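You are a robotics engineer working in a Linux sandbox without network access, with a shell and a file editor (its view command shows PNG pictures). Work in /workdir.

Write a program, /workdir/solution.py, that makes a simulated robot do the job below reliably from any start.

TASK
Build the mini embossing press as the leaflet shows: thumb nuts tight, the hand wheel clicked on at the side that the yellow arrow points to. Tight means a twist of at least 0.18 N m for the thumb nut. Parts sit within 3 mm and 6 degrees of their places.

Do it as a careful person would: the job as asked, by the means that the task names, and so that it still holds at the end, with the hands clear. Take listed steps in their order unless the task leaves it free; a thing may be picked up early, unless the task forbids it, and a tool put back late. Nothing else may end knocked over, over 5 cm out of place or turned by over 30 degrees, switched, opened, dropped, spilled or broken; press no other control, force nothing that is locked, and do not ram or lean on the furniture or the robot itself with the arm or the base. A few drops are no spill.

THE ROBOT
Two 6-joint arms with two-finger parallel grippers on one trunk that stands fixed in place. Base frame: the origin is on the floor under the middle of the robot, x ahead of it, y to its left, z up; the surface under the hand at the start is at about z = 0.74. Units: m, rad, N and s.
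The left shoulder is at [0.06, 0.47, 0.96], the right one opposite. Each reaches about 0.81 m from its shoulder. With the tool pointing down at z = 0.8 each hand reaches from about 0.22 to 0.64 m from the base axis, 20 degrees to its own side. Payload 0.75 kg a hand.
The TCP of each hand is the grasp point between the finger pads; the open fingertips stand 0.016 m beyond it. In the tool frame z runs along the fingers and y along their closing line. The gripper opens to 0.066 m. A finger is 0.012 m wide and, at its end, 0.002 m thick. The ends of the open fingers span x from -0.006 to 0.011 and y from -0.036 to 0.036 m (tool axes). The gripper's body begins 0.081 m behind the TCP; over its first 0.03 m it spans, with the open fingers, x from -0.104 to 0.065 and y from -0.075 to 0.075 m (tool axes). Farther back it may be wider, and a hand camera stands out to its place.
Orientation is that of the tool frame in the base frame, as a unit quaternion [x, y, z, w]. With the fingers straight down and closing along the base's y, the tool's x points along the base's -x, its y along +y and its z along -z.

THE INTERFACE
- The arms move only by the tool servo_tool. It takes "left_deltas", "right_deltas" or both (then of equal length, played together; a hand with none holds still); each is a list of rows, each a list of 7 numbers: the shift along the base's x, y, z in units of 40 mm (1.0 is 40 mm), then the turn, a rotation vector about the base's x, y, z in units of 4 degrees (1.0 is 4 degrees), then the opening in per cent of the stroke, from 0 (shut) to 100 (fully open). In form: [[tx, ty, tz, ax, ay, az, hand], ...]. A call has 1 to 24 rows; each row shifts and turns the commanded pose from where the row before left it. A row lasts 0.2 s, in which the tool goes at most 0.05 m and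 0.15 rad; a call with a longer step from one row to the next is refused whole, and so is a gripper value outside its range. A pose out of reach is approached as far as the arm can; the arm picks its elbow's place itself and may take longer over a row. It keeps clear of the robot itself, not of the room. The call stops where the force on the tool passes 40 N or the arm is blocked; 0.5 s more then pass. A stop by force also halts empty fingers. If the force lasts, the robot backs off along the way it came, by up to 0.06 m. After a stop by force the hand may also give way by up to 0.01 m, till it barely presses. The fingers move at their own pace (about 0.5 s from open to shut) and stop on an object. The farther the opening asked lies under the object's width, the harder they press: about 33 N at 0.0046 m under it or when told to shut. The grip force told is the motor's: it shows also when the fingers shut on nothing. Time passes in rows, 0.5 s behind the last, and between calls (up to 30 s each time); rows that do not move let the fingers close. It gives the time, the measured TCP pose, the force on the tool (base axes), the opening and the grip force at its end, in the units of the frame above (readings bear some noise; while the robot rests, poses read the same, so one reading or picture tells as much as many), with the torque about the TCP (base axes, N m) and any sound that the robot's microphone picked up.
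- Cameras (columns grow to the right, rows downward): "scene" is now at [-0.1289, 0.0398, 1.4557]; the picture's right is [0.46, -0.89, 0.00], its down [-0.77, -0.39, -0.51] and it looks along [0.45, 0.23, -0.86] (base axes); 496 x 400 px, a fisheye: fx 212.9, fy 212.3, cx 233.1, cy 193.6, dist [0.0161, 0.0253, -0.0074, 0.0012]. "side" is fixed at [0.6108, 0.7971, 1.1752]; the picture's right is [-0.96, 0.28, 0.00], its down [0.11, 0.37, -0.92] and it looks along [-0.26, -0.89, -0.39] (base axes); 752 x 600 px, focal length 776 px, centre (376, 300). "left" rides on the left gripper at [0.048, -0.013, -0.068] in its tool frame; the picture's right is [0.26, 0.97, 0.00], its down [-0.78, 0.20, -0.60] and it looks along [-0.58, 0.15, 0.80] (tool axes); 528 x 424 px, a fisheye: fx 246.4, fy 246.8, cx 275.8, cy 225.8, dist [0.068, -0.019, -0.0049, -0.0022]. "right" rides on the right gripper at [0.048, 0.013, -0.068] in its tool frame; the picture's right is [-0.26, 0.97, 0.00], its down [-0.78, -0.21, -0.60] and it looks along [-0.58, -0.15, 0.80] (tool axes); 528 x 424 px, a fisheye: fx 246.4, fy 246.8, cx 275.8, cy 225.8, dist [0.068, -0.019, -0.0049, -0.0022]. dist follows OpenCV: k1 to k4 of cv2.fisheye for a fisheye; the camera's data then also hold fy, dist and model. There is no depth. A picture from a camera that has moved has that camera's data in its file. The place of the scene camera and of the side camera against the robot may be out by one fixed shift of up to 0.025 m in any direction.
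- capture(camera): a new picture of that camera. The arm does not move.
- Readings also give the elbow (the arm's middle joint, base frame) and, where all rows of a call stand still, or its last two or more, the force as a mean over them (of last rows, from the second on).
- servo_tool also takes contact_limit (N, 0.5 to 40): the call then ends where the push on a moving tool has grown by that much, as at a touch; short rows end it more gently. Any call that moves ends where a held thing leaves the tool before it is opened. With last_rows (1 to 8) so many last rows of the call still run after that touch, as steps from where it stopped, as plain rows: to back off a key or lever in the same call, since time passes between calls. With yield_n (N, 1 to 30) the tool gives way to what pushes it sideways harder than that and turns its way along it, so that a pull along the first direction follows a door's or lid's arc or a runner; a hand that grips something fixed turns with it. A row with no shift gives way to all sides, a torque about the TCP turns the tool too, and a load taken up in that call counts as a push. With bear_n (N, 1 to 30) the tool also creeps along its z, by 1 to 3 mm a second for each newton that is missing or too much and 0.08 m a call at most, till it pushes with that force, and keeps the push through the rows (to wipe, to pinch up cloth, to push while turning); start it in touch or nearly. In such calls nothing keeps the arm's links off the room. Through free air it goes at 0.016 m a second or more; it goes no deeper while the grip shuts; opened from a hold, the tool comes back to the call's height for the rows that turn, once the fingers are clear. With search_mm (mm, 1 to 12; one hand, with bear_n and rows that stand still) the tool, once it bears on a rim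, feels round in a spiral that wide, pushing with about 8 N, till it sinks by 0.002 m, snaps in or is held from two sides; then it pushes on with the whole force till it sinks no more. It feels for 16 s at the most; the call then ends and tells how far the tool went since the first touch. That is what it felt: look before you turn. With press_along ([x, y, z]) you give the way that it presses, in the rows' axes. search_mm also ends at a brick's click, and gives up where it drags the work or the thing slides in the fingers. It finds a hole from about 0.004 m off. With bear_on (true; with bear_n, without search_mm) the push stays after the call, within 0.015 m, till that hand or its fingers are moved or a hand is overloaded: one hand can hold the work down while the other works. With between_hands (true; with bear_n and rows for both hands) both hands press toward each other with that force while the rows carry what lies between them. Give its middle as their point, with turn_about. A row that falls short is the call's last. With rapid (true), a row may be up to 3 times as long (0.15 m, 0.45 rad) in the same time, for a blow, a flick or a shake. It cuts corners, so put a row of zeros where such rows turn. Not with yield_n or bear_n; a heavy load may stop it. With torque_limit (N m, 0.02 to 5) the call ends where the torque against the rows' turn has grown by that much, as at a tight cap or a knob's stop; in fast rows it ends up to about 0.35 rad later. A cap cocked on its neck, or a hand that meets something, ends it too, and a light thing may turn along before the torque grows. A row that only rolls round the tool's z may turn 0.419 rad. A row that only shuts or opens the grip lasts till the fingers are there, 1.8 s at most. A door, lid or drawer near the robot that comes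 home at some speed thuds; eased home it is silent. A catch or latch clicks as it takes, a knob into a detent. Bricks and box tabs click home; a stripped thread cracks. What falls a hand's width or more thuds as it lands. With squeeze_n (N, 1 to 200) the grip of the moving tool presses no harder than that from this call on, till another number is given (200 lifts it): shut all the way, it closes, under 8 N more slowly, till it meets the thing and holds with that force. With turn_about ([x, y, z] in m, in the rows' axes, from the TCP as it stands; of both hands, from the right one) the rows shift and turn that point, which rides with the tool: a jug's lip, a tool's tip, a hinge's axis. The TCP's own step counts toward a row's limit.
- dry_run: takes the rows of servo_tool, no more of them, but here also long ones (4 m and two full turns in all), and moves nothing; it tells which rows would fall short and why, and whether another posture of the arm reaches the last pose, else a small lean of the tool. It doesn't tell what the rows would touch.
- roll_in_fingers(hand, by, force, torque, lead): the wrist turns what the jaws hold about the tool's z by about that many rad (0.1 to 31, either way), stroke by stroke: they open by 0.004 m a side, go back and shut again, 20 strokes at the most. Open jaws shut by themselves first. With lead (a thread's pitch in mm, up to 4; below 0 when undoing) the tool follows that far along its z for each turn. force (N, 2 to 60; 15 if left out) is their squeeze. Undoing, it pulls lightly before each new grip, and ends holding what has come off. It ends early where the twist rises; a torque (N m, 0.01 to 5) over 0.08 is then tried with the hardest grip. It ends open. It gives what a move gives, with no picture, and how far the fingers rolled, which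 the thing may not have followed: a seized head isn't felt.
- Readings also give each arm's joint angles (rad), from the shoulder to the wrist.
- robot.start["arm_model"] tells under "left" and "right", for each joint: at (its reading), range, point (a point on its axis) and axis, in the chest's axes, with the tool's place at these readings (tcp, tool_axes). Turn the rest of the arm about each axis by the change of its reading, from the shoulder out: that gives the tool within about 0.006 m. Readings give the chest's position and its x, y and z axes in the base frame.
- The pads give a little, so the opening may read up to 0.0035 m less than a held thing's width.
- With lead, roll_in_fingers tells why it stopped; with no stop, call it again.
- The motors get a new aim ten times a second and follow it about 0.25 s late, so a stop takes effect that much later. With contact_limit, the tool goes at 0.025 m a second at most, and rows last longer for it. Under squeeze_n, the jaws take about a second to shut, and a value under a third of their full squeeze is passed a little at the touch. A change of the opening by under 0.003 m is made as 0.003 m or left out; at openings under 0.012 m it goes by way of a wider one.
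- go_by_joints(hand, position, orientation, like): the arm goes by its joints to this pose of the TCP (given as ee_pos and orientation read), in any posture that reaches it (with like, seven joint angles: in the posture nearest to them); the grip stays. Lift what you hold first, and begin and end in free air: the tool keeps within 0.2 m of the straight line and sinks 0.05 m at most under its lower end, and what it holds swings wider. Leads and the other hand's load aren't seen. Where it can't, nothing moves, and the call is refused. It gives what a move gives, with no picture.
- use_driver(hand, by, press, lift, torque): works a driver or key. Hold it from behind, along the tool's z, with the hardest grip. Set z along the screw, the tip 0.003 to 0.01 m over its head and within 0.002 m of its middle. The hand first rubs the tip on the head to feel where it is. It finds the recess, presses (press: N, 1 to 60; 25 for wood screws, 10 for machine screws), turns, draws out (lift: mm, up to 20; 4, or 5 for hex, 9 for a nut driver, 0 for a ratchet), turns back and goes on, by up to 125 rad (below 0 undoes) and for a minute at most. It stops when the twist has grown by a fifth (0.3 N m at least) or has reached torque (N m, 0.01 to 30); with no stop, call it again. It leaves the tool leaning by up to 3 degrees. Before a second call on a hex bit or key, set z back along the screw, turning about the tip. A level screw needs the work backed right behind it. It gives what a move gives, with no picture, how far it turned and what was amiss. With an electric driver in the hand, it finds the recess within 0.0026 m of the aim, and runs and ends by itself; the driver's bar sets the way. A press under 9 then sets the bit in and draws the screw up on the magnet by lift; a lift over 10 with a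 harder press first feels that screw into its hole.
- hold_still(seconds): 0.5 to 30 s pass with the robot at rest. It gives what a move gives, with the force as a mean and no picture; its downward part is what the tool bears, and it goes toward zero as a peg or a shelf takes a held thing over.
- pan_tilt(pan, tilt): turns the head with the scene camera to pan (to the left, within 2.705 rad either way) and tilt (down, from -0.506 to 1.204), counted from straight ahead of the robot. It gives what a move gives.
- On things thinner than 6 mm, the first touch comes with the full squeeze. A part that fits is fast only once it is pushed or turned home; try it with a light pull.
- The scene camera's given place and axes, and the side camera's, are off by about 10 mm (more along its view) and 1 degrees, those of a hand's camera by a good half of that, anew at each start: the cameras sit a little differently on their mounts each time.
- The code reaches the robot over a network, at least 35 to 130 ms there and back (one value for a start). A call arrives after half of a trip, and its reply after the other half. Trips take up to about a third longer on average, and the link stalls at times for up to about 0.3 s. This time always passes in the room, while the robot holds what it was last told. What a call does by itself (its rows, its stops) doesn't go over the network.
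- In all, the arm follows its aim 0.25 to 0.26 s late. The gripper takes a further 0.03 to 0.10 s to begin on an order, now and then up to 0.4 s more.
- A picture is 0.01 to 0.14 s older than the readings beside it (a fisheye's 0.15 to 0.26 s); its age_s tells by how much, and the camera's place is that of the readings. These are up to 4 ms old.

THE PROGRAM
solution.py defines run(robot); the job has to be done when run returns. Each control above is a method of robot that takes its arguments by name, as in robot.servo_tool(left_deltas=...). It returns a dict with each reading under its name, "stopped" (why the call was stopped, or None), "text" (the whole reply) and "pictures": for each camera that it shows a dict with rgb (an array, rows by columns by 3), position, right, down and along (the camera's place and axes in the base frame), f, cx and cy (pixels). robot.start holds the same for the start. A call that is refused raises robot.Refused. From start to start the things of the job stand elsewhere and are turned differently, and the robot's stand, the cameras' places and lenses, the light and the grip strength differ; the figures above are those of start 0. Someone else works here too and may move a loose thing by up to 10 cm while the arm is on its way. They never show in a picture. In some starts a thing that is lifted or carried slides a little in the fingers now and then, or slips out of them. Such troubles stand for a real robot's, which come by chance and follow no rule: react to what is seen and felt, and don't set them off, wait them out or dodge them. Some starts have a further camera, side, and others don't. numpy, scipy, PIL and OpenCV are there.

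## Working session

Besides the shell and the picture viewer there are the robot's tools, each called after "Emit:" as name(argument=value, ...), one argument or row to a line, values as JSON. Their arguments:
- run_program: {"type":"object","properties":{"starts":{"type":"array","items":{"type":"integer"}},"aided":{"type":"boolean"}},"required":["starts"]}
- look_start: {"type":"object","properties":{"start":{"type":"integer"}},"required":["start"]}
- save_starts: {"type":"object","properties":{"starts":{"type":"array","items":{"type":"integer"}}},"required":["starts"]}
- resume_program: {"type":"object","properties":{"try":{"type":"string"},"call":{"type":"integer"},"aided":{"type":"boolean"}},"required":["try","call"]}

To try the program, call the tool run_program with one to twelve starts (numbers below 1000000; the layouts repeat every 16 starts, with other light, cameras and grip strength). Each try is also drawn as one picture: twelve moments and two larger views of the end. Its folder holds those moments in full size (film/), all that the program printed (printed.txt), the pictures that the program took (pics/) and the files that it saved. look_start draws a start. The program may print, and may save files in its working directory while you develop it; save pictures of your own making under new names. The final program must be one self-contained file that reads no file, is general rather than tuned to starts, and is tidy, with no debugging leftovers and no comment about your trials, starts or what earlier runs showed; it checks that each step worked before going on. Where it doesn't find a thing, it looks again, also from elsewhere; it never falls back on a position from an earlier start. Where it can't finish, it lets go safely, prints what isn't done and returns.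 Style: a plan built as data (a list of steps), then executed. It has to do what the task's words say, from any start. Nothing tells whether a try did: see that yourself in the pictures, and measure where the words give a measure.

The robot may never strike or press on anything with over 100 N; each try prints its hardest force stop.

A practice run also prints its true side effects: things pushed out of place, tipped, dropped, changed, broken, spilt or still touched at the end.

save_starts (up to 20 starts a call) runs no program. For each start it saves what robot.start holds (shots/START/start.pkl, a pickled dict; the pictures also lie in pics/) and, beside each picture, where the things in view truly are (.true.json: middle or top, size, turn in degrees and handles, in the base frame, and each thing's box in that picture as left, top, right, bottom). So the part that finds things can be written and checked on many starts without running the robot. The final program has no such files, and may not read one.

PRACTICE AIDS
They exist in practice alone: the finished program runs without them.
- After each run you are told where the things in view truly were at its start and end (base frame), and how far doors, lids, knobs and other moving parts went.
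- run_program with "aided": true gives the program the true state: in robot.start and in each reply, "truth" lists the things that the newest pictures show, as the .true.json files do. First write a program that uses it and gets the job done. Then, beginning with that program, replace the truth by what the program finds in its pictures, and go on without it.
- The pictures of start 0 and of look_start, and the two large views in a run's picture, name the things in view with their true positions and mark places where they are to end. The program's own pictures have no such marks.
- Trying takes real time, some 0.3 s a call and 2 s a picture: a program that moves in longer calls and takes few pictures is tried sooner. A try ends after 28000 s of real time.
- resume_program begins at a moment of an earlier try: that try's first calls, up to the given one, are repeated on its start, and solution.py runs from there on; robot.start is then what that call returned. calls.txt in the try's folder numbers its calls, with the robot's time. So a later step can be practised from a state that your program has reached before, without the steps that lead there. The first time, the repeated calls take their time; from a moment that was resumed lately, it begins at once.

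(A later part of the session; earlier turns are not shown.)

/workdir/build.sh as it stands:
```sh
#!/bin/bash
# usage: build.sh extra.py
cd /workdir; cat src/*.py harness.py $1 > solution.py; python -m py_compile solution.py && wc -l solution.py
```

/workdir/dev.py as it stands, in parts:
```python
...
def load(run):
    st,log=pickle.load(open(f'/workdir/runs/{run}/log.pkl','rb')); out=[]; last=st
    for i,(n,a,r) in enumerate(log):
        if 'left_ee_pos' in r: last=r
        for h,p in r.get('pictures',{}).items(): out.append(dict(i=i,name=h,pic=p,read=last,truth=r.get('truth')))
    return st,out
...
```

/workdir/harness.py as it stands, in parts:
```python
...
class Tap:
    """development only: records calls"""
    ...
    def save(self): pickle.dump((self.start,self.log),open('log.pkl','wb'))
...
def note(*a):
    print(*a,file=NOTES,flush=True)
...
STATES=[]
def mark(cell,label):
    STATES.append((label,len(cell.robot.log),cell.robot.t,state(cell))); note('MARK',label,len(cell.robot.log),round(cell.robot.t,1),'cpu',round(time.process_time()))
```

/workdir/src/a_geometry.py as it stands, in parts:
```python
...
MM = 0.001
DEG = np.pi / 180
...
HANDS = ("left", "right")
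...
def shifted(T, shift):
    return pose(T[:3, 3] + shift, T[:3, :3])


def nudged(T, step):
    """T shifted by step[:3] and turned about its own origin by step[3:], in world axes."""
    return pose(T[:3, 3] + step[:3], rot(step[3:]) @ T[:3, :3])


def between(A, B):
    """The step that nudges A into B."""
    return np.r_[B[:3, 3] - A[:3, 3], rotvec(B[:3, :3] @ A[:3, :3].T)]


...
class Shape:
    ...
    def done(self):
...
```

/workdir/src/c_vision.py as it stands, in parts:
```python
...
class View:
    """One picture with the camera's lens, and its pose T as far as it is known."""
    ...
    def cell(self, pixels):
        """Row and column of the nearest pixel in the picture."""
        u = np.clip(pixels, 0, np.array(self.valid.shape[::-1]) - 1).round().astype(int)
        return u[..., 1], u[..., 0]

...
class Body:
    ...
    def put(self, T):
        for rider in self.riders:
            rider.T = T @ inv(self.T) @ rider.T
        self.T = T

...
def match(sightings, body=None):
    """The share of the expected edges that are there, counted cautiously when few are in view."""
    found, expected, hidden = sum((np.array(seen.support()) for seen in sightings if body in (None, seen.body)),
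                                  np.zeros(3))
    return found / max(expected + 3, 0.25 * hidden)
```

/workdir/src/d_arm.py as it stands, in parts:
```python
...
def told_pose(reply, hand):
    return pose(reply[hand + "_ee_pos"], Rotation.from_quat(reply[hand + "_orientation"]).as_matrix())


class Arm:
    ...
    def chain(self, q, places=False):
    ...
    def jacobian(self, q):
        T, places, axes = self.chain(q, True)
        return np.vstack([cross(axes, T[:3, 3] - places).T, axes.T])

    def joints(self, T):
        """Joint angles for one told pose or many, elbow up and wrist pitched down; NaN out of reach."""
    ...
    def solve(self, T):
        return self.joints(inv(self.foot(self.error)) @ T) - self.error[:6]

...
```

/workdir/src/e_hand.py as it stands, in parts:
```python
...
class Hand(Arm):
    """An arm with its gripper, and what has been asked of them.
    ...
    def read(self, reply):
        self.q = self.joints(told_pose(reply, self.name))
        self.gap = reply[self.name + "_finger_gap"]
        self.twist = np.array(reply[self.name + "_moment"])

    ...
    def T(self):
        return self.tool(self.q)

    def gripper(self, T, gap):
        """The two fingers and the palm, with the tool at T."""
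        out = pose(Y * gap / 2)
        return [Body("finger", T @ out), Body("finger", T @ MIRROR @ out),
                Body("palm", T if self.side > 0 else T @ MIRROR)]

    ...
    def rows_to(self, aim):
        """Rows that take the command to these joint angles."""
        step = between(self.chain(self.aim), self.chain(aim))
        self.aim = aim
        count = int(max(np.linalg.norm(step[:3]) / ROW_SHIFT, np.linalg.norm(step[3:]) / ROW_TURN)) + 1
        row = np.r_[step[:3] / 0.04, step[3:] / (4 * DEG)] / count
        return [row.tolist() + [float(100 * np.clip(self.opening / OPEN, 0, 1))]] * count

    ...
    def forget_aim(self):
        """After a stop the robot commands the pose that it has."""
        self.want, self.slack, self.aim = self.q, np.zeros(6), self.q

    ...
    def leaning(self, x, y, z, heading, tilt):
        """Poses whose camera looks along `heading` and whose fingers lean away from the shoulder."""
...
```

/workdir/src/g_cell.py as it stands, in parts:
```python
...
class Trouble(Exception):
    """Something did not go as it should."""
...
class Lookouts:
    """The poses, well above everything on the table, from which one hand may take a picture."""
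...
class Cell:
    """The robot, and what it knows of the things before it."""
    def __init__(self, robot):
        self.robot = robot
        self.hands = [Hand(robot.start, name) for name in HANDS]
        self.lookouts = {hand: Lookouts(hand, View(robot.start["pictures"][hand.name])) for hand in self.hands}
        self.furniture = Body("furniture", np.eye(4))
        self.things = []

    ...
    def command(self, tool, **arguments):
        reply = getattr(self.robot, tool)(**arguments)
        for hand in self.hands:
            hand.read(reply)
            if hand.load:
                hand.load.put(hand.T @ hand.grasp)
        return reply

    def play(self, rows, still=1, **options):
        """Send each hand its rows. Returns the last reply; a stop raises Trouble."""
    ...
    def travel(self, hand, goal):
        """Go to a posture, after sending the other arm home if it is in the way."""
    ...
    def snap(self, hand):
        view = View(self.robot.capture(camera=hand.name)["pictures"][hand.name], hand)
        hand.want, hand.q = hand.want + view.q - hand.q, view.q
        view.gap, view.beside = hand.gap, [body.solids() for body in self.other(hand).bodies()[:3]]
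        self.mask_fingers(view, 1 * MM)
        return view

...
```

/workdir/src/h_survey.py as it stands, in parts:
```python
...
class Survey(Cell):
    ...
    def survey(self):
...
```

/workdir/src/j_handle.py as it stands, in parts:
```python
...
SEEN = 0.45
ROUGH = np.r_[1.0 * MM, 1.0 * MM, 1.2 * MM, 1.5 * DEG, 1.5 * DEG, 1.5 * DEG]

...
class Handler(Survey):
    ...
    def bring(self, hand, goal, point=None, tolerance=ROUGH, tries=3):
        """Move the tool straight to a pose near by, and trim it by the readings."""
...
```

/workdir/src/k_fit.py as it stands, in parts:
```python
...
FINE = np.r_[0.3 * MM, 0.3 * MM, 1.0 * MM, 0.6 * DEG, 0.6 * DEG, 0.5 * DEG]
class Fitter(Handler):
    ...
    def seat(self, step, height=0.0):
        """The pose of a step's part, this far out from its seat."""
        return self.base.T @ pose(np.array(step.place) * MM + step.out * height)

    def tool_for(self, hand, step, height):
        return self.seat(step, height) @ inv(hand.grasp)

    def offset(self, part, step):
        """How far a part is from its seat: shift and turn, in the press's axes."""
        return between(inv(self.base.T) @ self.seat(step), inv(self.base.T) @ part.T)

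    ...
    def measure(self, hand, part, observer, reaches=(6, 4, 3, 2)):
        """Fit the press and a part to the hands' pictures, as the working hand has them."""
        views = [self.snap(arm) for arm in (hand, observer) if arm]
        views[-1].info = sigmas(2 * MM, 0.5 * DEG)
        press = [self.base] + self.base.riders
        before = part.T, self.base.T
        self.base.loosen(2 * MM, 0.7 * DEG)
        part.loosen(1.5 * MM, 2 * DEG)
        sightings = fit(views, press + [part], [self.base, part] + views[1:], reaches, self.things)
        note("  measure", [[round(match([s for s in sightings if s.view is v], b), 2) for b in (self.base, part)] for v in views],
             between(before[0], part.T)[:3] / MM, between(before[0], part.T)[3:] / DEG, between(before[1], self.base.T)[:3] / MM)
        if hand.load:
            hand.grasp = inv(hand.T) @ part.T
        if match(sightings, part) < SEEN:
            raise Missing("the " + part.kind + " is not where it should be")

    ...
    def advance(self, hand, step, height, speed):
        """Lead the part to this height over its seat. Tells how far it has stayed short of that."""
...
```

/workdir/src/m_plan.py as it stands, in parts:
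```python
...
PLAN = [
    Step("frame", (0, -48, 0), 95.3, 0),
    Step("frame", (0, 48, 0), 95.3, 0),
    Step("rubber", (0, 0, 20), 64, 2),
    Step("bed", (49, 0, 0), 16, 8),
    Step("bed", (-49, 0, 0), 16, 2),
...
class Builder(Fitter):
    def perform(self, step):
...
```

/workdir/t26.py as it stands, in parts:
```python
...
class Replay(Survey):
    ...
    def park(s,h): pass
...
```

```bash
cd /workdir; cat > t30.py <<'E'
from dev import *
USED=[0,1,3,4,5,6]
def series(run):
    st,log=pickle.load(open(f'runs/{run}/log.pkl','rb')); H={h:Hand(st,h) for h in HANDS}; cmd={h:H[h].chain(H[h].aim) for h in HANDS}; out=[]; last=st
    for i,(n,a,r) in enumerate(log):
        if n=='servo_tool':
            for h in HANDS:
                rows=a.get(h+'_deltas')
                if rows:
                    aims=[H[h].joints(cmd[h])]
                    for row in rows: cmd[h]=nudged(cmd[h],np.r_[np.array(row[:3])*.04,np.array(row[3:6])*4*DEG]); aims.append(H[h].joints(cmd[h]))
                    out.append(dict(i=i,h=h,H=H[h],aims=np.array(aims),q0=np.array(last[h+'_joint angles'])[USED],q1=np.array(r[h+'_joint angles'])[USED],T0=told_pose(last,h),T1=told_pose(r,h),t0=last['t'],t1=r['t']))
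        if 'left_ee_pos' in r: last=r
    return out
if __name__=='__main__':
    S=series('011_start11')
    d=np.array([between(c['H'].chain(c['q1']),c['T1']) for c in S if c['h']=='right']); print(d.mean(0)*1000,d.std(0)*1000)
    np.set_printoptions(precision=1,linewidth=220,floatmode='fixed')
    for c in [c for c in S if c['i']>100 and c['h']=='right'][:45]:
        f=lambda v:' '.join(f'{x*1000:6.1f}' for x in v)
        print(c['i'],len(c['aims'])-1,'daim',f(c['aims'][-1]-c['aims'][0]),' dq',f(c['q1']-c['q0']),' lag',f(c['aims'][-1]-c['q1']))
E
OMP_NUM_THREADS=1 python t30.py
```

```text
[-0.1   0.06  0.07  0.25  0.64 -0.75] [0.25 0.31 0.35 1.29 1.11 1.19]
101 6 daim   -0.5   -0.0   -0.0   -9.4    0.0    8.4  dq    0.0   -1.0    2.0  -10.0    2.0    7.0  lag   -2.3  -37.2   -5.1   -6.4   -0.5    2.4
102 6 daim    6.3   -0.0    1.8   -0.0   -3.5    1.3  dq    1.0    0.0    0.0   -4.0    0.0    6.0  lag    3.0  -37.2   -3.3   -2.4   -4.0   -2.3
103 6 daim    1.4    0.0    3.5    0.0   -4.2    0.9  dq    2.0    0.0    2.0   -1.0   -2.0    1.0  lag    2.4  -37.2   -1.7   -1.4   -6.2   -2.4
106 6 daim    3.0    0.1    5.2    0.0    0.0    2.6  dq    4.0   -2.0    7.0    0.0   -7.0    2.0  lag    1.4  -35.1   -3.5   -1.4    0.8   -1.8
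107 6 daim   -8.7   -0.0    0.0   -0.0   -3.0   -7.4  dq   -6.0    0.0    1.0    0.0   -2.0   -7.0  lag   -1.4  -35.2   -4.5   -1.4   -0.2   -2.2
108 6 daim   -0.1   -0.0    0.0   -1.5   -3.1   11.3  dq    0.0   -2.0    0.0    3.0   -2.0    4.0  lag   -1.5  -33.2   -4.5   -6.0   -1.3    5.1
109 6 daim   -0.5   -0.0    0.0   -3.0   -3.8    1.1  dq   -1.0    0.0    0.0   -3.0    0.0    1.0  lag   -1.0  -33.2   -4.5   -6.0   -5.1    5.3
112 8 daim    7.5   54.1  -12.6    6.0   -5.2    6.6  dq    1.0   18.0  -17.0  -13.0   -7.0   11.0  lag    5.5    2.9   -0.1   13.0   -3.2    0.9
115 7 daim   18.4  -58.4   30.7  -57.8   -0.9   53.8  dq   18.0  -14.0   26.0  -36.0    2.0   47.0  lag    5.9  -41.5    4.5   -8.8   -6.2    7.7
116 6 daim    0.4   -1.4   -0.0   -9.3   -2.6    3.6  dq    5.0   -4.0    7.0  -16.0   -3.0   10.0  lag    1.3  -38.9   -2.5   -2.1   -5.8    1.2
117 6 daim    2.8   -0.0    0.0  -12.8   -0.0   12.4  dq    0.0   -2.0    0.0    0.0   -2.0    6.0  lag    4.1  -36.9   -2.5  -14.9   -3.8    7.7
118 6 daim    1.8   -0.0    0.0  -10.4   -0.0    6.7  dq    0.0    0.0    2.0  -16.0   -4.0    5.0  lag    5.9  -36.9   -4.5   -9.3    0.2    9.4
119 6 daim    1.2    0.0    4.5   -0.0   -3.3    4.9  dq    2.0   -1.0    0.0    0.0    0.0    3.0  lag    5.1  -35.9    0.1   -9.3   -3.1   11.3
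122 6 daim    0.3   -0.5    5.0   14.8    0.0    0.0  dq    0.0    0.0   10.0   11.0   -7.0    7.0  lag    5.4  -36.4   -4.9   -5.5    3.9    4.3
123 6 daim    2.2   -0.0    0.0  -23.7    0.0    5.4  dq    3.0   -2.0    0.0  -19.0    6.0    9.0  lag    4.6  -34.5   -4.9  -10.2   -2.1    0.7
124 6 daim   -9.7   -0.6   -0.0   15.6   -9.0  -15.5  dq    0.0    0.0    0.0    5.0   -7.0   -9.0  lag   -5.1  -35.1   -4.9    0.4   -4.1   -5.8
125 6 daim   -5.3   -0.0    0.0    6.6   -2.6   -5.8  dq   -3.0   -2.0    0.0    0.0   -6.0   -1.0  lag   -7.4  -33.1   -4.9    7.0   -0.8  -10.6
128 6 daim   -2.1   -2.4    3.4   13.5   -0.0   -7.0  dq   -9.0    0.0    2.0   26.0    0.0  -21.0  lag   -0.5  -35.5   -3.5   -5.5   -0.8    3.4
129 6 daim   -1.3   -2.0   -0.0    0.0   -5.6   -1.6  dq    0.0   -2.0    2.0    0.0   -7.0    1.0  lag   -1.8  -35.4   -5.5   -5.5    0.7    0.8
130 6 daim   -2.4   -1.9    0.0   -0.0   -2.0   -5.3  dq   -3.0    0.0    0.0    0.0    0.0    0.0  lag   -1.1  -37.4   -5.5   -5.5   -1.4   -4.5
131 6 daim    7.2   -0.0    0.0  -12.1    0.0    6.8  dq    0.0   -1.0    0.0  -10.0    0.0    0.0  lag    6.1  -36.4   -5.5   -7.6   -1.4    2.3
134 4 daim    9.5   39.0  -30.1   12.3   38.0   -6.2  dq   10.0   14.0  -19.0    7.0   30.0   -5.0  lag    5.6  -11.3  -16.6   -2.3    6.6    1.1
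135 6 daim    4.2   -0.0    0.0  -23.1    0.0   23.7  dq    2.0    0.0   -2.0  -13.0    5.0   18.0  lag    7.7  -11.4  -14.6  -12.4    1.6    6.7
136 6 daim    0.5    1.6   -3.2    0.0    0.0    0.0  dq    2.0    1.0   -4.0    0.0    0.0    0.0  lag    6.2  -10.8  -13.9  -12.4    1.6    6.7
137 6 daim    0.0    0.0    0.0    0.0    0.0    0.0  dq    0.0    0.0    0.0    0.0    0.0    0.0  lag    6.2  -10.8  -13.9  -12.4    1.6    6.7
138 6 daim    0.1    0.9    0.0   -0.0    1.9   -7.8  dq    3.0    2.0   -1.0  -10.0    0.0    3.0  lag    3.3  -11.9  -12.9   -2.4    3.5   -4.1
141 6 daim   -8.3    0.1   -0.9   24.2    8.0  -11.5  dq   -5.0    0.0    0.0   23.0    9.0  -17.0  lag    0.0  -11.8  -13.7   -1.3    2.5    1.4
142 6 daim   -2.5    1.5   -6.1    2.1    0.0   -2.8  dq    0.0    2.0   -4.0    1.0    2.0    0.0  lag   -2.4  -12.3  -15.9   -0.1    0.5   -1.4
143 6 daim   -2.5    0.8   -5.3    2.9   -0.0   -4.8  dq   -2.0    2.0   -7.0    4.0    2.0   -6.0  lag   -2.9  -13.4  -14.1   -1.2   -1.5   -0.2
144 6 daim   -2.8    0.0    0.0    3.1    0.0   -4.8  dq   -2.0    1.0   -2.0    0.0    0.0    0.0  lag   -3.7  -14.4  -12.1    1.9   -1.5   -5.0
147 8 daim   -1.1    4.4   49.2  -21.1  -56.0   31.5  dq   -3.0   -7.0   28.0  -25.0  -49.0   21.0  lag   -1.7   -3.0    9.0    5.8   -8.5    5.5
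150 7 daim   18.5  -56.6   15.1  -41.2    9.3   35.9  dq   10.0  -24.0   32.0  -26.0   -4.0   35.0  lag    6.8  -35.6   -7.9   -9.5    4.8    6.4
151 6 daim   -5.9   -0.1    7.0  -12.2  -29.1    5.4  dq    0.0   -2.0    0.0  -12.0  -16.0    9.0  lag    0.9  -33.7   -0.9   -9.7   -8.3    2.8
152 6 daim   -1.5    0.0    7.9   -2.9   -6.9    1.4  dq    0.0    0.0    5.0   -3.0   -7.0    3.0  lag   -0.6  -33.7    2.0   -9.6   -8.2    1.3
153 6 daim   -0.8    0.0    5.4   -3.1   -5.4    1.1  dq   -1.0    0.0    7.0   -2.0  -12.0   -1.0  lag   -0.4  -33.7    0.3  -10.7   -1.6    3.4
154 6 daim   -0.9   -0.9    3.1    0.0    0.0    2.1  dq   -2.0   -2.0    7.0    0.0   -5.0    0.0  lag    0.7  -32.5   -3.6  -10.7    3.4    5.5
157 6 daim   13.1    0.0    0.0  -13.3   17.2   17.0  dq    9.0    0.0    3.0  -18.0   16.0   21.0  lag    4.8  -32.5   -6.6   -6.0    4.6    1.5
158 6 daim    0.8   -0.1    0.0   -7.1  -20.6    5.5  dq    1.0   -1.0    0.0   -8.0  -19.0   10.0  lag    4.6  -31.6   -6.6   -5.1    3.0   -3.0
159 6 daim   -4.8    0.0    0.0   -0.0   13.6   -8.0  dq    0.0    0.0    0.0   -2.0   14.0   -3.0  lag   -0.2  -31.5   -6.6   -3.1    2.7   -8.0
160 6 daim   -1.7   -0.1    0.0   10.7  -16.8   -1.0  dq    0.0    0.0    0.0    3.0  -13.0   -6.0  lag   -1.9  -31.6   -6.6    4.6   -1.1   -3.0
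163 6 daim   -3.0   -2.8    4.8   11.1    0.0   -3.9  dq   -5.0   -2.0    4.0   18.0   -7.0   -8.0  lag    0.1  -32.4   -5.8   -2.4    5.9    1.1
164 6 daim   -2.5   -1.4    0.0  -10.4   -0.0   -0.0  dq   -2.0    0.0    0.0   -5.0    2.0    1.0  lag   -0.5  -33.8   -5.8   -7.8    3.9    0.1
165 6 daim   -0.0   -0.0   -0.0    0.0   -1.1    0.0  dq    0.0   -2.0    2.0   -2.0    0.0    0.0  lag   -0.5  -31.8   -7.8   -5.8    2.8    0.1
166 6 daim    6.0   -0.0    0.0   -4.3    0.0   11.5  dq    0.0    0.0    0.0    0.0    0.0    0.0  lag    5.5  -31.8   -7.8  -10.1    2.8   11.6
169 6 daim    4.6    0.0   -0.0   -3.5   13.7    5.5  dq    4.0    0.0    0.0   -4.0   14.0   13.0  lag    6.1  -31.8   -7.8   -9.6    2.5    4.1
```

```bash
cd /workdir; cat > x5.py <<'E'
def run(robot):
    tap=Tap(robot); c=Cell(tap); rng=np.random.default_rng(1); res=[]
    for h in c.hands: c.park(h)
    for h,(x,y,hd,t) in zip(c.hands,((0.47,0.16,0.0,0.3),(0.5,-0.14,0.0,0.55))):
        c.travel(h,h.solve(h.leaning(x,y,0.93,hd,t)))
    base={h:h.aim.copy() for h in c.hands}
    def shares(n): return list(1-np.arange(1,n+1)/n)
    V=dict(lin1=[1,1,0],lin3=[1,1]+shares(3),lin6=[1,1]+shares(6),lin12=[1,1]+shares(12),ease=[1,1,.6,.35,.2,.1,.04,0],quick=[1]+shares(3),
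           dith=[1,-.5,.42,-.34,.27,-.2,.14,-.08,.04,0])
    for name,sh in V.items():
      for big in (1,):
        for k in range(14):
            rows={}; tgt={}
            for h in c.hands:
                J=h.jacobian(base[h]); down=np.linalg.solve(J,[0,0,-1,0,0,0]); sg=np.where(down>0,-1,1)
                D=sg*np.array([16,50,28,28,22,25])*1e-3*big
                tgt[h]=base[h]+np.linalg.solve(J,np.r_[rng.normal(0,1e-3,3),rng.normal(0,.004,3)])
                rows[h]=sum((h.rows_to(tgt[h]+D*s) for s in sh),[])
            r=c.play(rows,1)
            for h in c.hands: res.append((name,h.name,k,between(h.chain(tgt[h]),told_pose(r,h.name)),h.q-tgt[h]))
    pickle.dump(res,open('res.pkl','wb')); tap.save()
E
./build.sh x5.py
```

```text
1853 solution.py
```

Emit:
run_program(
  starts=[11,3],
)

```text
start 11: the program ran to its end; ended at 242 s after 102 calls; force stops 0; side effects: none; picture: runs/012_start11/film.png
truly, at the start (base frame, m): side frame middle [0.485, 0.005, 0.788], turned -90.0 degrees; bearing block middle [0.342, 0.09, 0.761], turned 109.0 degrees; feed bed middle [0.417, 0.202, 0.766], turned 26.0 degrees; side frame middle [0.485, 0.063, 0.788], turned -90.0 degrees; bearing block middle [0.491, 0.206, 0.761], turned -161.0 degrees; feed bed middle [0.536, -0.412, 0.766], turned -49.0 degrees; rubber roller middle [0.299, 0.075, 0.765], turned 4.0 degrees; steel roller middle [0.299, -0.315, 0.765], turned 4.0 degrees; top bridge middle [0.485, -0.28, 0.774], turned -90.0 degrees; thumb nut middle [0.296, -0.064, 0.756], turned 51.0 degrees; thumb nut middle [0.279, -0.206, 0.756], turned -75.0 degrees; thumb nut middle [0.36, -0.282, 0.756], turned -166.0 degrees; thumb nut middle [0.418, -0.326, 0.756],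 turned 79.0 degrees; hand wheel middle [0.375, -0.389, 0.775], turned 14.0 degrees; press base middle [0.435, -0.12, 0.805], turned -90.0 degrees; grey project board middle [0.4, -0.12, 0.753], turned -90.0 degrees
truly, at the end (base frame, m): side frame middle [0.485, 0.005, 0.788], turned -90.0 degrees; bearing block middle [0.342, 0.09, 0.761], turned 109.0 degrees; feed bed middle [0.417, 0.202, 0.766], turned 26.0 degrees; side frame middle [0.485, 0.063, 0.788], turned -90.0 degrees; bearing block middle [0.491, 0.206, 0.761], turned -161.0 degrees; feed bed middle [0.536, -0.412, 0.766], turned -49.0 degrees; rubber roller middle [0.299, 0.075, 0.765], turned 4.0 degrees; steel roller middle [0.299, -0.315, 0.765], turned 4.0 degrees; top bridge middle [0.485, -0.28, 0.774], turned -90.0 degrees; thumb nut middle [0.296, -0.064, 0.756], turned 51.0 degrees; thumb nut middle [0.279, -0.206, 0.756], turned -75.0 degrees; thumb nut middle [0.36, -0.282, 0.756], turned -166.0 degrees; thumb nut middle [0.418, -0.326, 0.756], turned 79.0 degrees; hand wheel middle [0.375, -0.389, 0.775], turned 14.0 degrees; press base middle [0.435, -0.12, 0.805], turned -90.0 degrees; grey project board middle [0.4, -0.12, 0.753], turned -90.0 degrees

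start 3: the program ran to its end; ended at 240 s after 102 calls; force stops 0; side effects: none; picture: runs/012_start3/film.png
truly, at the start (base frame, m): side frame middle [0.535, 0.055, 0.788], turned -90.0 degrees; bearing block middle [0.632, -0.043, 0.75], turned 67.0 degrees; feed bed middle [0.456, 0.249, 0.766], turned -84.0 degrees; side frame middle [0.535, 0.113, 0.788], turned -90.0 degrees; bearing block middle [0.593, 0.283, 0.75], turned -20.0 degrees; feed bed middle [0.589, -0.451, 0.757], turned -51.0 degrees; rubber roller middle [0.349, 0.125, 0.765], turned 4.0 degrees; steel roller middle [0.349, -0.266, 0.765], turned 4.0 degrees; top bridge middle [0.535, -0.23, 0.774], turned -90.0 degrees; thumb nut middle [0.307, -0.006, 0.756], turned 42.0 degrees; thumb nut middle [0.298, -0.086, 0.756], turned -45.0 degrees; thumb nut middle [0.465, -0.203, 0.756], turned 59.0 degrees; thumb nut middle [0.403, -0.238, 0.756], turned 115.0 degrees; hand wheel middle [0.425, -0.339, 0.775], turned 14.0 degrees; grey project board middle [0.45, -0.07, 0.753], turned -90.0 degrees; press base middle [0.485, -0.07, 0.805], turned -90.0 degrees
truly, at the end (base frame, m): side frame middle [0.535, 0.055, 0.788], turned -90.0 degrees; bearing block middle [0.632, -0.043, 0.75], turned 67.0 degrees; feed bed middle [0.456, 0.249, 0.766], turned -84.0 degrees; side frame middle [0.535, 0.113, 0.788], turned -90.0 degrees; bearing block middle [0.593, 0.283, 0.75], turned -20.0 degrees; feed bed middle [0.589, -0.451, 0.757], turned -51.0 degrees; rubber roller middle [0.349, 0.125, 0.765], turned 4.0 degrees; steel roller middle [0.349, -0.266, 0.765], turned 4.0 degrees; top bridge middle [0.535, -0.23, 0.774], turned -90.0 degrees; thumb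 nut middle [0.307, -0.006, 0.756], turned 42.0 degrees; thumb nut middle [0.298, -0.086, 0.756], turned -45.0 degrees; thumb nut middle [0.465, -0.203, 0.756], turned 59.0 degrees; thumb nut middle [0.403, -0.238, 0.756], turned 115.0 degrees; hand wheel middle [0.425, -0.339, 0.775], turned 14.0 degrees; press base middle [0.485, -0.07, 0.805], turned -90.0 degrees; grey project board middle [0.45, -0.07, 0.753], turned -90.0 degrees
```

```bash
cd /workdir; cat > t31.py <<'E'
from dev import *
for f in sorted(glob.glob(f'runs/{sys.argv[1]}_*/res.pkl')):
    R=pickle.load(open(f,'rb'))
    for h in HANDS:
        for n in dict.fromkeys(r[0] for r in R):
            e=np.array([r[3] for r in R if r[0]==n and r[1]==h and r[2]>0]); q=np.array([r[4] for r in R if r[0]==n and r[1]==h and r[2]>0])
            print(f[9:16],h[0],f'{n:6}',e[:,:3].std(0)/MM,e[:,3:].std(0)/DEG,(q.mean(0)*1e3).round(1),(q.std(0)*1e3).round(1))
E
python t31.py 012
```

```text
start11 l lin1   [0.4  0.82 0.56] [0.11 0.13 0.08] [-0.8 10.9 -2.9 -1.4  1.9  2.6] [2.2 1.8 2.9 3.2 2.9 3.3]
start11 l lin3   [0.47 0.33 0.38] [0.1  0.14 0.17] [-1.7 11.6 -4.7 -1.6  3.5  2.5] [1.2 1.9 3.2 3.  3.8 4.7]
start11 l lin6   [0.53 0.38 0.52] [0.09 0.1  0.1 ] [-2.7 13.8 -6.3 -1.   3.6  1.3] [1.4 1.6 2.7 2.8 2.4 3.1]
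start11 l lin12  [0.45 0.53 1.03] [0.14 0.13 0.12] [-3.4 19.5 -7.2 -0.1  3.2  0.6] [1.3 2.  2.7 3.2 3.2 2.8]
start11 l ease   [0.41 0.62 0.91] [0.13 0.14 0.11] [-1.9 21.8 -4.1 -2.7 -0.9  2.1] [1.3 1.6 2.5 3.4 2.9 3.4]
start11 l quick  [0.35 0.63 0.44] [0.07 0.07 0.11] [-1.6 21.7 -5.9 -3.  -0.9  4. ] [1.4 1.4 1.4 1.8 1.9 3. ]
start11 l dith   [0.42 0.4  0.63] [0.09 0.11 0.15] [ 0.9 32.6  0.4 -0.6 -4.2  1.2] [0.8 1.1 2.8 1.9 3.4 2.8]
start11 r lin1   [0.83 0.59 0.68] [0.08 0.08 0.1 ] [-1.7  8.8 -1.1 -2.3  1.9  3.9] [1.8 1.5 3.2 3.5 2.5 3.9]
start11 r lin3   [0.35 0.4  0.5 ] [0.1  0.11 0.11] [-2.9 12.  -7.1 -2.7  5.4  4.1] [0.7 1.3 2.6 3.5 3.5 4. ]
start11 r lin6   [0.38 0.37 0.43] [0.15 0.11 0.17] [-4.1 12.5 -5.9  1.2  1.7  1.3] [1.4 0.8 1.4 4.2 3.  5.3]
start11 r lin12  [0.48 0.37 0.98] [0.14 0.13 0.1 ] [-3.3 11.7 -9.8  0.7  1.2  3.7] [1.  1.3 2.4 3.4 2.6 2.7]
start11 r ease   [0.51 0.42 0.78] [0.14 0.19 0.11] [ -3.    9.7 -10.4   3.8   0.5   3.2] [1.  1.1 1.5 3.6 3.2 3. ]
start11 r quick  [0.24 0.71 0.66] [0.11 0.12 0.07] [ -0.4  11.5 -15.9   3.    5.7   5.8] [1.5 1.6 2.8 3.3 3.5 2.8]
start11 r dith   [0.44 0.5  0.54] [0.12 0.15 0.15] [ 3.8 20.5 -9.4  3.7  4.1  5.3] [0.8 1.8 2.4 4.3 3.5 4.9]
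start3/ l lin1   [1.   0.79 0.93] [0.1  0.08 0.12] [-0.7 11.7 -5.1 -0.6  1.3  1.8] [2.2 3.  2.6 2.9 2.5 2.9]
start3/ l lin3   [0.63 0.52 0.9 ] [0.08 0.08 0.06] [-1.3 10.9 -5.  -0.7  2.   2.1] [1.7 1.9 3.5 1.9 3.8 2.7]
start3/ l lin6   [0.41 0.58 0.9 ] [0.09 0.17 0.12] [-2.5 11.7 -4.1 -0.1  0.6  1.7] [1.2 2.4 2.9 2.3 2.9 2.8]
start3/ l lin12  [0.46 0.39 1.12] [0.11 0.13 0.1 ] [-3.6 16.1 -3.9  1.  -2.1 -0.2] [0.8 3.1 3.2 3.  3.3 2.9]
start3/ l ease   [0.4  0.75 0.7 ] [0.19 0.2  0.1 ] [-2.8 19.4 -2.8  0.1 -4.1  0.4] [1.8 2.3 3.4 3.1 5.  3.2]
start3/ l quick  [0.91 0.64 0.65] [0.08 0.1  0.18] [-0.6 19.2 -1.6 -3.6 -5.7  5.1] [1.4 3.1 4.9 2.  3.3 4. ]
start3/ l dith   [0.74 0.74 1.17] [0.16 0.15 0.12] [ 0.5 31.2  3.8  1.8 -7.9 -0.1] [1.6 2.9 4.4 1.9 3.8 3. ]
start3/ r lin1   [0.93 1.28 1.37] [0.09 0.1  0.16] [-0.2  9.3 -1.2  0.8  2.2  2. ] [2.8 4.3 4.  4.  3.1 5.6]
start3/ r lin3   [0.83 0.74 0.76] [0.12 0.11 0.08] [-2.6 10.3 -4.1  4.   3.9 -0.9] [2.1 2.3 4.2 4.7 3.7 4.8]
start3/ r lin6   [0.67 0.57 0.66] [0.15 0.11 0.09] [-2.4 10.5 -3.1  3.4  1.5  0.3] [1.3 2.3 3.7 5.2 2.7 4.8]
start3/ r lin12  [0.51 0.61 1.02] [0.17 0.12 0.14] [ 0.   5.  -0.3 -5.2  3.6  8.1] [1.9 2.5 2.5 6.3 4.5 6.1]
start3/ r ease   [0.52 0.57 0.52] [0.11 0.11 0.09] [ 1.   5.4 -7.4 -8.  11.4 10.3] [1.8 1.6 2.6 4.2 3.1 4.8]
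start3/ r quick  [0.94 0.82 0.66] [0.13 0.08 0.1 ] [  2.8   6.9 -11.8 -10.4  15.2  11.7] [2.6 2.2 4.2 5.  3.7 5.8]
start3/ r dith   [0.87 0.72 1.05] [0.15 0.18 0.13] [  5.2  19.5 -10.3 -11.4  19.8  12.9] [1.4 2.4 4.4 3.7 4.6 4.5]
```

```bash
cd /workdir; cat > t32.py <<'E'
from dev import *
for s in (11,3):
  st,log=pickle.load(open(f'runs/012_start{s}/log.pkl','rb'))
  for h in HANDS:
    for dec in (9,3,2):
        cmd=told_pose(st,h); E=[]
        for n,a,r in log:
            for row in a.get(h+'_deltas') or []:
                row=np.round(row,dec); cmd=nudged(cmd,np.r_[row[:3]*.04,row[3:6]*4*DEG])
            E.append(between(cmd,told_pose(r,h)))
        E=np.array(E)[4:].reshape(7,14,6)[:,1:]
        print(s,h,dec,(np.diff(E,axis=1).std(1)/2**.5)[:,:3].ravel().__mul__(1000).round(1))
print(log[30][2]['text'][:1500])
print((E[:3].reshape(-1,6)*1000).round(1))
E
python t32.py
```

```text
11 left 9 [0.4 0.8 0.6 0.4 0.3 0.4 0.7 0.4 0.5 0.5 0.5 0.4 0.3 0.6 0.7 0.3 0.5 0.4 0.4 0.5 0.6]
11 left 3 [0.4 0.8 0.6 0.4 0.3 0.4 0.7 0.4 0.5 0.5 0.5 0.4 0.3 0.6 0.7 0.3 0.5 0.4 0.4 0.5 0.6]
11 left 2 [0.5 0.8 0.6 0.4 0.3 0.4 0.7 0.4 0.6 0.5 0.6 0.4 0.3 0.6 0.8 0.4 0.6 0.4 0.4 0.5 0.5]
11 right 9 [0.7 0.4 0.6 0.4 0.4 0.5 0.4 0.3 0.5 0.5 0.4 0.5 0.6 0.4 0.8 0.3 0.4 0.8 0.5 0.7 0.4]
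11 right 3 [0.7 0.4 0.6 0.4 0.4 0.5 0.4 0.3 0.5 0.5 0.4 0.5 0.6 0.4 0.8 0.3 0.4 0.8 0.5 0.7 0.4]
11 right 2 [0.7 0.5 0.6 0.5 0.4 0.5 0.4 0.4 0.5 0.4 0.4 0.5 0.6 0.4 0.8 0.3 0.4 0.8 0.5 0.7 0.4]
3 left 9 [0.8 0.8 0.6 0.5 0.5 0.8 0.4 0.6 0.8 0.4 0.4 0.3 0.5 0.8 0.7 0.8 0.6 0.5 0.5 0.8 1.4]
3 left 3 [0.8 0.8 0.6 0.5 0.6 0.8 0.4 0.6 0.8 0.4 0.4 0.3 0.5 0.8 0.7 0.8 0.6 0.6 0.5 0.8 1.4]
3 left 2 [0.9 0.8 0.7 0.5 0.6 0.8 0.5 0.6 0.8 0.4 0.5 0.3 0.5 0.8 0.6 0.8 0.6 0.6 0.5 0.8 1.5]
3 right 9 [0.8 1.  1.  0.7 0.7 0.8 0.6 0.5 0.6 0.5 0.7 0.5 0.5 0.5 0.4 0.8 0.8 0.7 1.  0.8 0.8]
3 right 3 [0.8 1.  1.  0.7 0.7 0.8 0.6 0.5 0.6 0.5 0.7 0.6 0.5 0.5 0.4 0.8 0.8 0.7 1.  0.8 0.8]
3 right 2 [0.8 1.  1.  0.8 0.7 0.8 0.6 0.4 0.6 0.4 0.7 0.6 0.6 0.6 0.4 0.8 0.8 0.7 1.  0.8 0.8]
t: 56.0
left_ee_pos: [0.4749, 0.1591, 0.9315]
left_orientation: [0.0, 0.988, -0.092, 0.126]
left_wrist_force: [1.3, -0.9, 2.7]
left_moment: [0.14, 0.11, 0.02]
left_finger_gap: 0.0659
left_grip_force: 0.1
left_joint angles: [0.646, 0.398, 0.0, 1.484, -0.005, 0.948, 0.648]
left_elbow: [0.1971, 0.367, 1.213]
right_ee_pos: [0.5024, -0.1404, 0.934]
right_orientation: [0.001, 0.961, 0.161, 0.224]
right_wrist_force: [0.5, -0.4, 1.7]
right_moment: [0.13, -0.13, -0.03]
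right_finger_gap: 0.0659
right_grip_force: 0.0
right_joint angles: [0.644, 0.384, 0.0, 1.573, -0.019, 0.627, 0.656]
right_elbow: [0.194, -0.3689, 1.216]
left joints allow a turn about the tool's z of: [3.665, -2.269]
right joints allow a turn about the tool's z of: [2.269, -3.665]
chest position: [0.0001, 0.0, 0.96]
chest axes: [[1.0, 0.0, 0.0], [0.0, 1.0, 0.0], [0.0, 0.0, 1.0]]
head pan, tilt: [-0.431, 1.094]
[[-0.9 -2.1  2.4 11.2 -6.7 -2.8]
 [-0.9 -3.   2.3 11.   0.2 -2.8]
 [-2.5 -3.6  2.6  9.3 -0.8 -2.8]
 [-3.4 -2.5  4.9 12.8 -2.3  2.1]
 [-3.4 -3.3  4.2  7.7 -1.7  1. ]
 [-3.4 -1.8  4.7 12.5 -5.2  4.9]
 [-4.1 -3.6  3.  10.1 -1.9  2.1]
 [-2.8 -2.4  4.  12.9 -1.8 -5. ]
 [-5.3  0.7  4.3 11.6 -2.7 -0.2]
 [-4.7  0.1  3.2  8.8 -1.9  2.9]
 [-3.1 -0.   1.1 10.5 -2.7  1.9]
 [-3.2  0.1  3.  10.8 -1.2 -0.6]
 [-3.  -2.2  0.9 12.2  0.7 -0.3]
 [-3.1 -0.9  2.4 18.4  0.1  1.1]
 [-3.9 -1.1  2.4 16.7  3.9 -0.1]
 [-2.6 -0.7  2.5 14.4  1.6 -1. ]
 [-2.6 -0.8  3.1 15.2 -0.8 -2.7]
 [-1.2 -2.   2.7 18.   0.4 -2.4]
 [-2.7 -0.   1.3 15.2  6.1 -0.5]
 [-2.8 -1.3  2.6 15.8  2.4 -1.7]
 [-2.4 -1.8  0.  14.5  0.6 -2.7]
 [-0.7 -2.5  1.1 21.   3.1 -0.9]
 [-1.5 -1.1  0.5 20.7  3.  -1.3]
 [-2.8 -1.6  0.  18.7  4.2  0.3]
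 [-3.  -1.1  0.6 19.9  1.8 -3.3]
 [-4.3 -1.  -1.2 19.8  0.8  1.6]
 [-3.2 -2.9 -3.1 13.8  1.8 -2.2]
 [-3.3 -1.3 -1.8 18.2  3.2 -1.9]
 [-3.2 -1.8 -1.6 17.2  2.2 -0.8]
 [-2.7 -2.2 -1.5 17.1  4.3  0.8]
 [-1.5 -1.9 -2.5 15.5  3.5 -4. ]
 [-3.  -2.3 -2.4 12.4 -0.2 -2.7]
 [-3.1 -3.2 -2.8 10.5  5.7 -0.3]
 [-3.1 -3.3 -3.7  7.1  2.3  0.1]
 [-2.2 -3.8 -4.1  4.9  0.9 -0.8]
 [-3.1 -3.9 -3.8 10.3  3.9  2.5]
 [-1.6 -4.6 -5.2  5.7  8.7  0.9]
 [-1.9 -4.5 -4.5  4.2  4.6  1.2]
 [-1.7 -4.5 -5.8  7.1  5.3  0.2]]
```

```bash
cd /workdir; python - <<'E'
p='src/g_cell.py'; s=open(p).read()
s=s.replace('''        self.hands = [Hand(robot.start, name) for name in HANDS]
        self.lookouts = {hand: Lookouts(hand, View(robot.start["pictures"][hand.name])) for hand in self.hands}
''','''        rest = {**robot.start, **robot.hold_still(seconds=2)}
        rest["pictures"] = {name: robot.capture(camera=name)["pictures"][name] for name in HANDS}
        self.hands = [Hand(rest, name) for name in HANDS]
        self.lookouts = {hand: Lookouts(hand, View(rest["pictures"][hand.name])) for hand in self.hands}
''')
s=s.replace('''        hand.want, hand.q = hand.want + view.q - hand.q, view.q
''','''        hand.want, hand.q = hand.want + view.q - hand.q, view.q
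        hand.carry()
''')
s=s.replace('''            hand.read(reply)
            if hand.load:
                hand.load.put(hand.T @ hand.grasp)
''','''            hand.read(reply)
            hand.carry()
''')
open(p,'w').write(s)
p='src/e_hand.py'; s=open(p).read()
s=s.replace('''    def gripper(self, T, gap):''','''    def carry(self):
        if self.load:
            self.load.put(self.T @ self.grasp)

    def gripper(self, T, gap):''')
open(p,'w').write(s)
p='src/k_fit.py'; s=open(p).read()
s=s.replace("[[round(match([s for s in sightings if s.view is v], b), 2) for b in (self.base, part)] for v in views]","np.array([match([s for s in sightings if s.view is v], b) for v in views for b in (self.base, part)])")
open(p,'w').write(s)
p='src/j_handle.py'; s=open(p).read()
s=s.replace("1.0 * MM, 1.0 * MM, 1.2 * MM,","1.3 * MM, 1.3 * MM, 1.3 * MM,")
open(p,'w').write(s)
E
cat > x6.py <<'E'
class Exp(Builder):
    def slide_in(self, hand, step, observer):
        mouth, end = step.travel * MM, step.drop * MM; rng=np.random.default_rng(len(self.robot.log))
        for k,size in enumerate((2,1.2,0,0,0,0)):
            a=rng.uniform(0,6.3); d=np.array([np.cos(a),np.sin(a),0])*size*MM
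            self.bring(hand, shifted(self.tool_for(hand, step, mouth+5*MM),d), self.seat(step,mouth)[:3,3], FINE*2, 3)
            off=self.offset(hand.load,step); t=self.robot.t
            r=self.command('servo_tool',**{hand.name+'_deltas':[[0]*7]*2},bear_n=4,search_mm=3,press_along=[0,0,-1])
            hand.forget_aim()
            note('  SEARCH from',off[:3]/MM,off[3:]/DEG,round(self.robot.t-t,1),'s',r['stopped'],[l for l in r['text'].split('\n') if not l.startswith(('left','right','t:','chest','head'))],r[hand.name+'_wrist_force'])
            self.measure(hand, hand.load, observer,(10,6,4,3,2)); off=self.offset(hand.load,step); note('  ->',off[:3]/MM,off[3:]/DEG)
            z=off[2]
            if k>=2 and z<mouth-5*MM: break
            for hgt in np.linspace(z,mouth+5*MM,int(abs(mouth-z)/.025)+2)[1:]: self.advance(hand,step,hgt,6*MM)
            hand.want=hand.q
            self.measure(hand, hand.load, observer)
        else: raise Trouble('not in')
        for height in np.linspace(z, end, int((z - end) / 0.02) + 2)[1:] if z>end+2*MM else []:
            self.advance(hand, step, height, 5 * MM)
def run(robot):
    tap=Tap(robot); cell=Exp(tap); done=[]
    try:
        cell.survey()
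        for n,step in enumerate(PLAN):
            mark(cell,n)
            if n==3 and cell.base.T[0,3]>.46 and abs(cell.base.T[1,3])<.1: continue
            try: cell.perform(step)
            except Trouble as e:
                if 'no way' not in str(e): raise
                done.append('-'); continue
            done.append(step.kind[:2])
    except Exception: print(traceback.format_exc()[-100:]); note(traceback.format_exc())
    mark(cell,'end'); print(done)
    pickle.dump(STATES,open('states.pkl','wb')); tap.save()
E
./build.sh x6.py
```

```text
1872 solution.py
```

Emit:
run_program(
  starts=[11,15,0],
)

```text
start 11: the program ran to its end; ended at 536 s after 195 calls; force stops 0; side effects: mp cheek1 is still touched; picture: runs/013_start11/film.png
truly, at the start (base frame, m): side frame middle [0.485, 0.005, 0.788], turned -90.0 degrees; bearing block middle [0.342, 0.09, 0.761], turned 109.0 degrees; feed bed middle [0.417, 0.202, 0.766], turned 26.0 degrees; side frame middle [0.485, 0.063, 0.788], turned -90.0 degrees; bearing block middle [0.491, 0.206, 0.761], turned -161.0 degrees; feed bed middle [0.536, -0.412, 0.766], turned -49.0 degrees; rubber roller middle [0.299, 0.075, 0.765], turned 4.0 degrees; steel roller middle [0.299, -0.315, 0.765], turned 4.0 degrees; top bridge middle [0.485, -0.28, 0.774], turned -90.0 degrees; thumb nut middle [0.296, -0.064, 0.756], turned 51.0 degrees; thumb nut middle [0.279, -0.206, 0.756], turned -75.0 degrees; thumb nut middle [0.36, -0.282, 0.756], turned -166.0 degrees; thumb nut middle [0.418, -0.326, 0.756], turned 79.0 degrees; hand wheel middle [0.375, -0.389, 0.775], turned 14.0 degrees; press base middle [0.435, -0.12, 0.805], turned -90.0 degrees; grey project board middle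 [0.4, -0.12, 0.753], turned -90.0 degrees
truly, at the end (base frame, m): side frame middle [0.435, -0.168, 0.804], turned -90.0 degrees; bearing block middle [0.342, 0.09, 0.761], turned 109.0 degrees; feed bed middle [0.417, 0.202, 0.766], turned 26.0 degrees; side frame middle [0.438, -0.068, 0.904], turned -90.0 degrees; bearing block middle [0.491, 0.206, 0.761], turned -161.0 degrees; feed bed middle [0.536, -0.412, 0.766], turned -49.0 degrees; rubber roller middle [0.299, 0.075, 0.765], turned 4.0 degrees; steel roller middle [0.299, -0.316, 0.765], turned 4.0 degrees; top bridge middle [0.485, -0.28, 0.774], turned -90.0 degrees; thumb nut middle [0.296, -0.064, 0.756], turned 51.0 degrees; thumb nut middle [0.279, -0.206, 0.756], turned -75.0 degrees; thumb nut middle [0.36, -0.282, 0.756], turned -166.0 degrees; thumb nut middle [0.418, -0.326, 0.756], turned 79.0 degrees; hand wheel middle [0.375, -0.389, 0.775], turned 15.0 degrees; press base middle [0.435, -0.12, 0.805], turned -90.0 degrees; grey project board middle [0.4, -0.12, 0.753], turned -90.0 degrees
e_in
    else: raise Trouble('not in')
          ^^^^^^^^^^^^^^^^^^^^^^^
<run_path>.Trouble: not in

['fr']

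start 15: the program ran to its end; ended at 565 s after 234 calls; force stops 0; side effects: mp bed1 is still touched; picture: runs/013_start15/film.png
truly, at the start (base frame, m): side frame middle [0.535, 0.005, 0.788], turned -90.0 degrees; bearing block middle [0.416, 0.175, 0.761], turned 20.0 degrees; feed bed middle [0.514, 0.125, 0.766], turned 28.0 degrees; side frame middle [0.535, 0.063, 0.788], turned -90.0 degrees; bearing block middle [0.41, -0.239, 0.761], turned 174.0 degrees; feed bed middle [0.483, -0.478, 0.763], turned -133.0 degrees; rubber roller middle [0.349, 0.075, 0.765], turned 4.0 degrees; steel roller middle [0.349, -0.316, 0.765], turned 4.0 degrees; top bridge middle [0.608, -0.281, 0.767], turned -116.0 degrees; thumb nut middle [0.319, -0.101, 0.756], turned -123.0 degrees; thumb nut middle [0.276, -0.153, 0.752], turned -89.0 degrees; thumb nut middle [0.451, -0.264, 0.756], turned 88.0 degrees; thumb nut middle [0.455, -0.329, 0.756], turned -49.0 degrees; hand wheel middle [0.425, -0.389, 0.775], turned 14.0 degrees; press base middle [0.485, -0.12, 0.805], turned -90.0 degrees; grey project board middle [0.45, -0.12, 0.753], turned -90.0 degrees
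truly, at the end (base frame, m): side frame middle [0.484, -0.168, 0.804], turned -89.0 degrees; bearing block middle [0.416, 0.175, 0.761], turned 20.0 degrees; feed bed middle [0.514, 0.125, 0.766], turned 29.0 degrees; side frame middle [0.485, -0.072, 0.804], turned -90.0 degrees; bearing block middle [0.41, -0.239, 0.761], turned 174.0 degrees; feed bed middle [0.486, -0.48, 0.797], turned -133.0 degrees; rubber roller middle [0.484, -0.119, 0.785], turned 180.0 degrees; steel roller middle [0.349, -0.316, 0.765], turned 4.0 degrees; top bridge middle [0.608, -0.281, 0.767], turned -116.0 degrees; thumb nut middle [0.319, -0.101, 0.756], turned -123.0 degrees; thumb nut middle [0.276, -0.153, 0.752], turned -89.0 degrees; thumb nut middle [0.451, -0.264, 0.756], turned 88.0 degrees; thumb nut middle [0.455, -0.329, 0.756], turned -49.0 degrees; hand wheel middle [0.425, -0.389, 0.776], turned -16.0 degrees; press base middle [0.485, -0.12, 0.805], turned -90.0 degrees; grey project board middle [0.45, -0.12, 0.753], turned -90.0 degrees
le("no clear way for the " + hand.name + " arm")
<run_path>.Trouble: no clear way for the right arm

['fr', 'fr', 'ru']

start 0: the program ran to its end; ended at 485 s after 210 calls; force stops 0; side effects: mp lower is still touched; picture: runs/013_start0/film.png
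truly, at the start (base frame, m): side frame middle [0.535, 0.155, 0.788], turned -90.0 degrees; bearing block middle [0.461, 0.317, 0.761], turned 95.0 degrees; feed bed middle [0.622, 0.309, 0.764], turned 84.0 degrees; side frame middle [0.535, 0.213, 0.788], turned -90.0 degrees; bearing block middle [0.6, 0.108, 0.761], turned -11.0 degrees; feed bed middle [0.581, -0.26, 0.766], turned -155.0 degrees; rubber roller middle [0.349, 0.225, 0.765], turned 4.0 degrees; steel roller middle [0.349, -0.165, 0.765], turned 4.0 degrees; top bridge middle [0.551, -0.118, 0.774], turned -155.0 degrees; thumb nut middle [0.292, 0.07, 0.756], turned -156.0 degrees; thumb nut middle [0.306, -0.012, 0.756], turned -18.0 degrees; thumb nut middle [0.435, -0.095, 0.756], turned -90.0 degrees; thumb nut middle [0.443, -0.148, 0.756], turned -143.0 degrees; hand wheel middle [0.425, -0.239, 0.775], turned 15.0 degrees; grey project board middle [0.45, 0.03, 0.753], turned -90.0 degrees; press base middle [0.485, 0.03, 0.805], turned -90.0 degrees
truly, at the end (base frame, m): side frame middle [0.486, 0.078, 0.804], turned -91.0 degrees; bearing block middle [0.461, 0.317, 0.761], turned 95.0 degrees; feed bed middle [0.622, 0.308, 0.764], turned 85.0 degrees; side frame middle [0.485, -0.019, 0.804], turned -90.0 degrees; bearing block middle [0.6, 0.108, 0.761], turned -11.0 degrees; feed bed middle [0.581, -0.26, 0.766], turned -155.0 degrees; rubber roller middle [0.485, 0.027, 0.84], turned -29.0 degrees; steel roller middle [0.349, -0.166, 0.765], turned 4.0 degrees; top bridge middle [0.551, -0.118, 0.774], turned -155.0 degrees; thumb nut middle [0.292, 0.07, 0.756], turned -156.0 degrees; thumb nut middle [0.306, -0.012, 0.756], turned -18.0 degrees; thumb nut middle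 [0.435, -0.095, 0.756], turned -90.0 degrees; thumb nut middle [0.443, -0.148, 0.756], turned -143.0 degrees; hand wheel middle [0.425, -0.239, 0.775], turned 16.0 degrees; press base middle [0.485, 0.03, 0.805], turned -90.0 degrees; grey project board middle [0.45, 0.03, 0.753], turned -90.0 degrees
ution.py", line 1737, in advance
    raise Trouble("out of reach")
<run_path>.Trouble: out of reach

['fr', 'fr']
```

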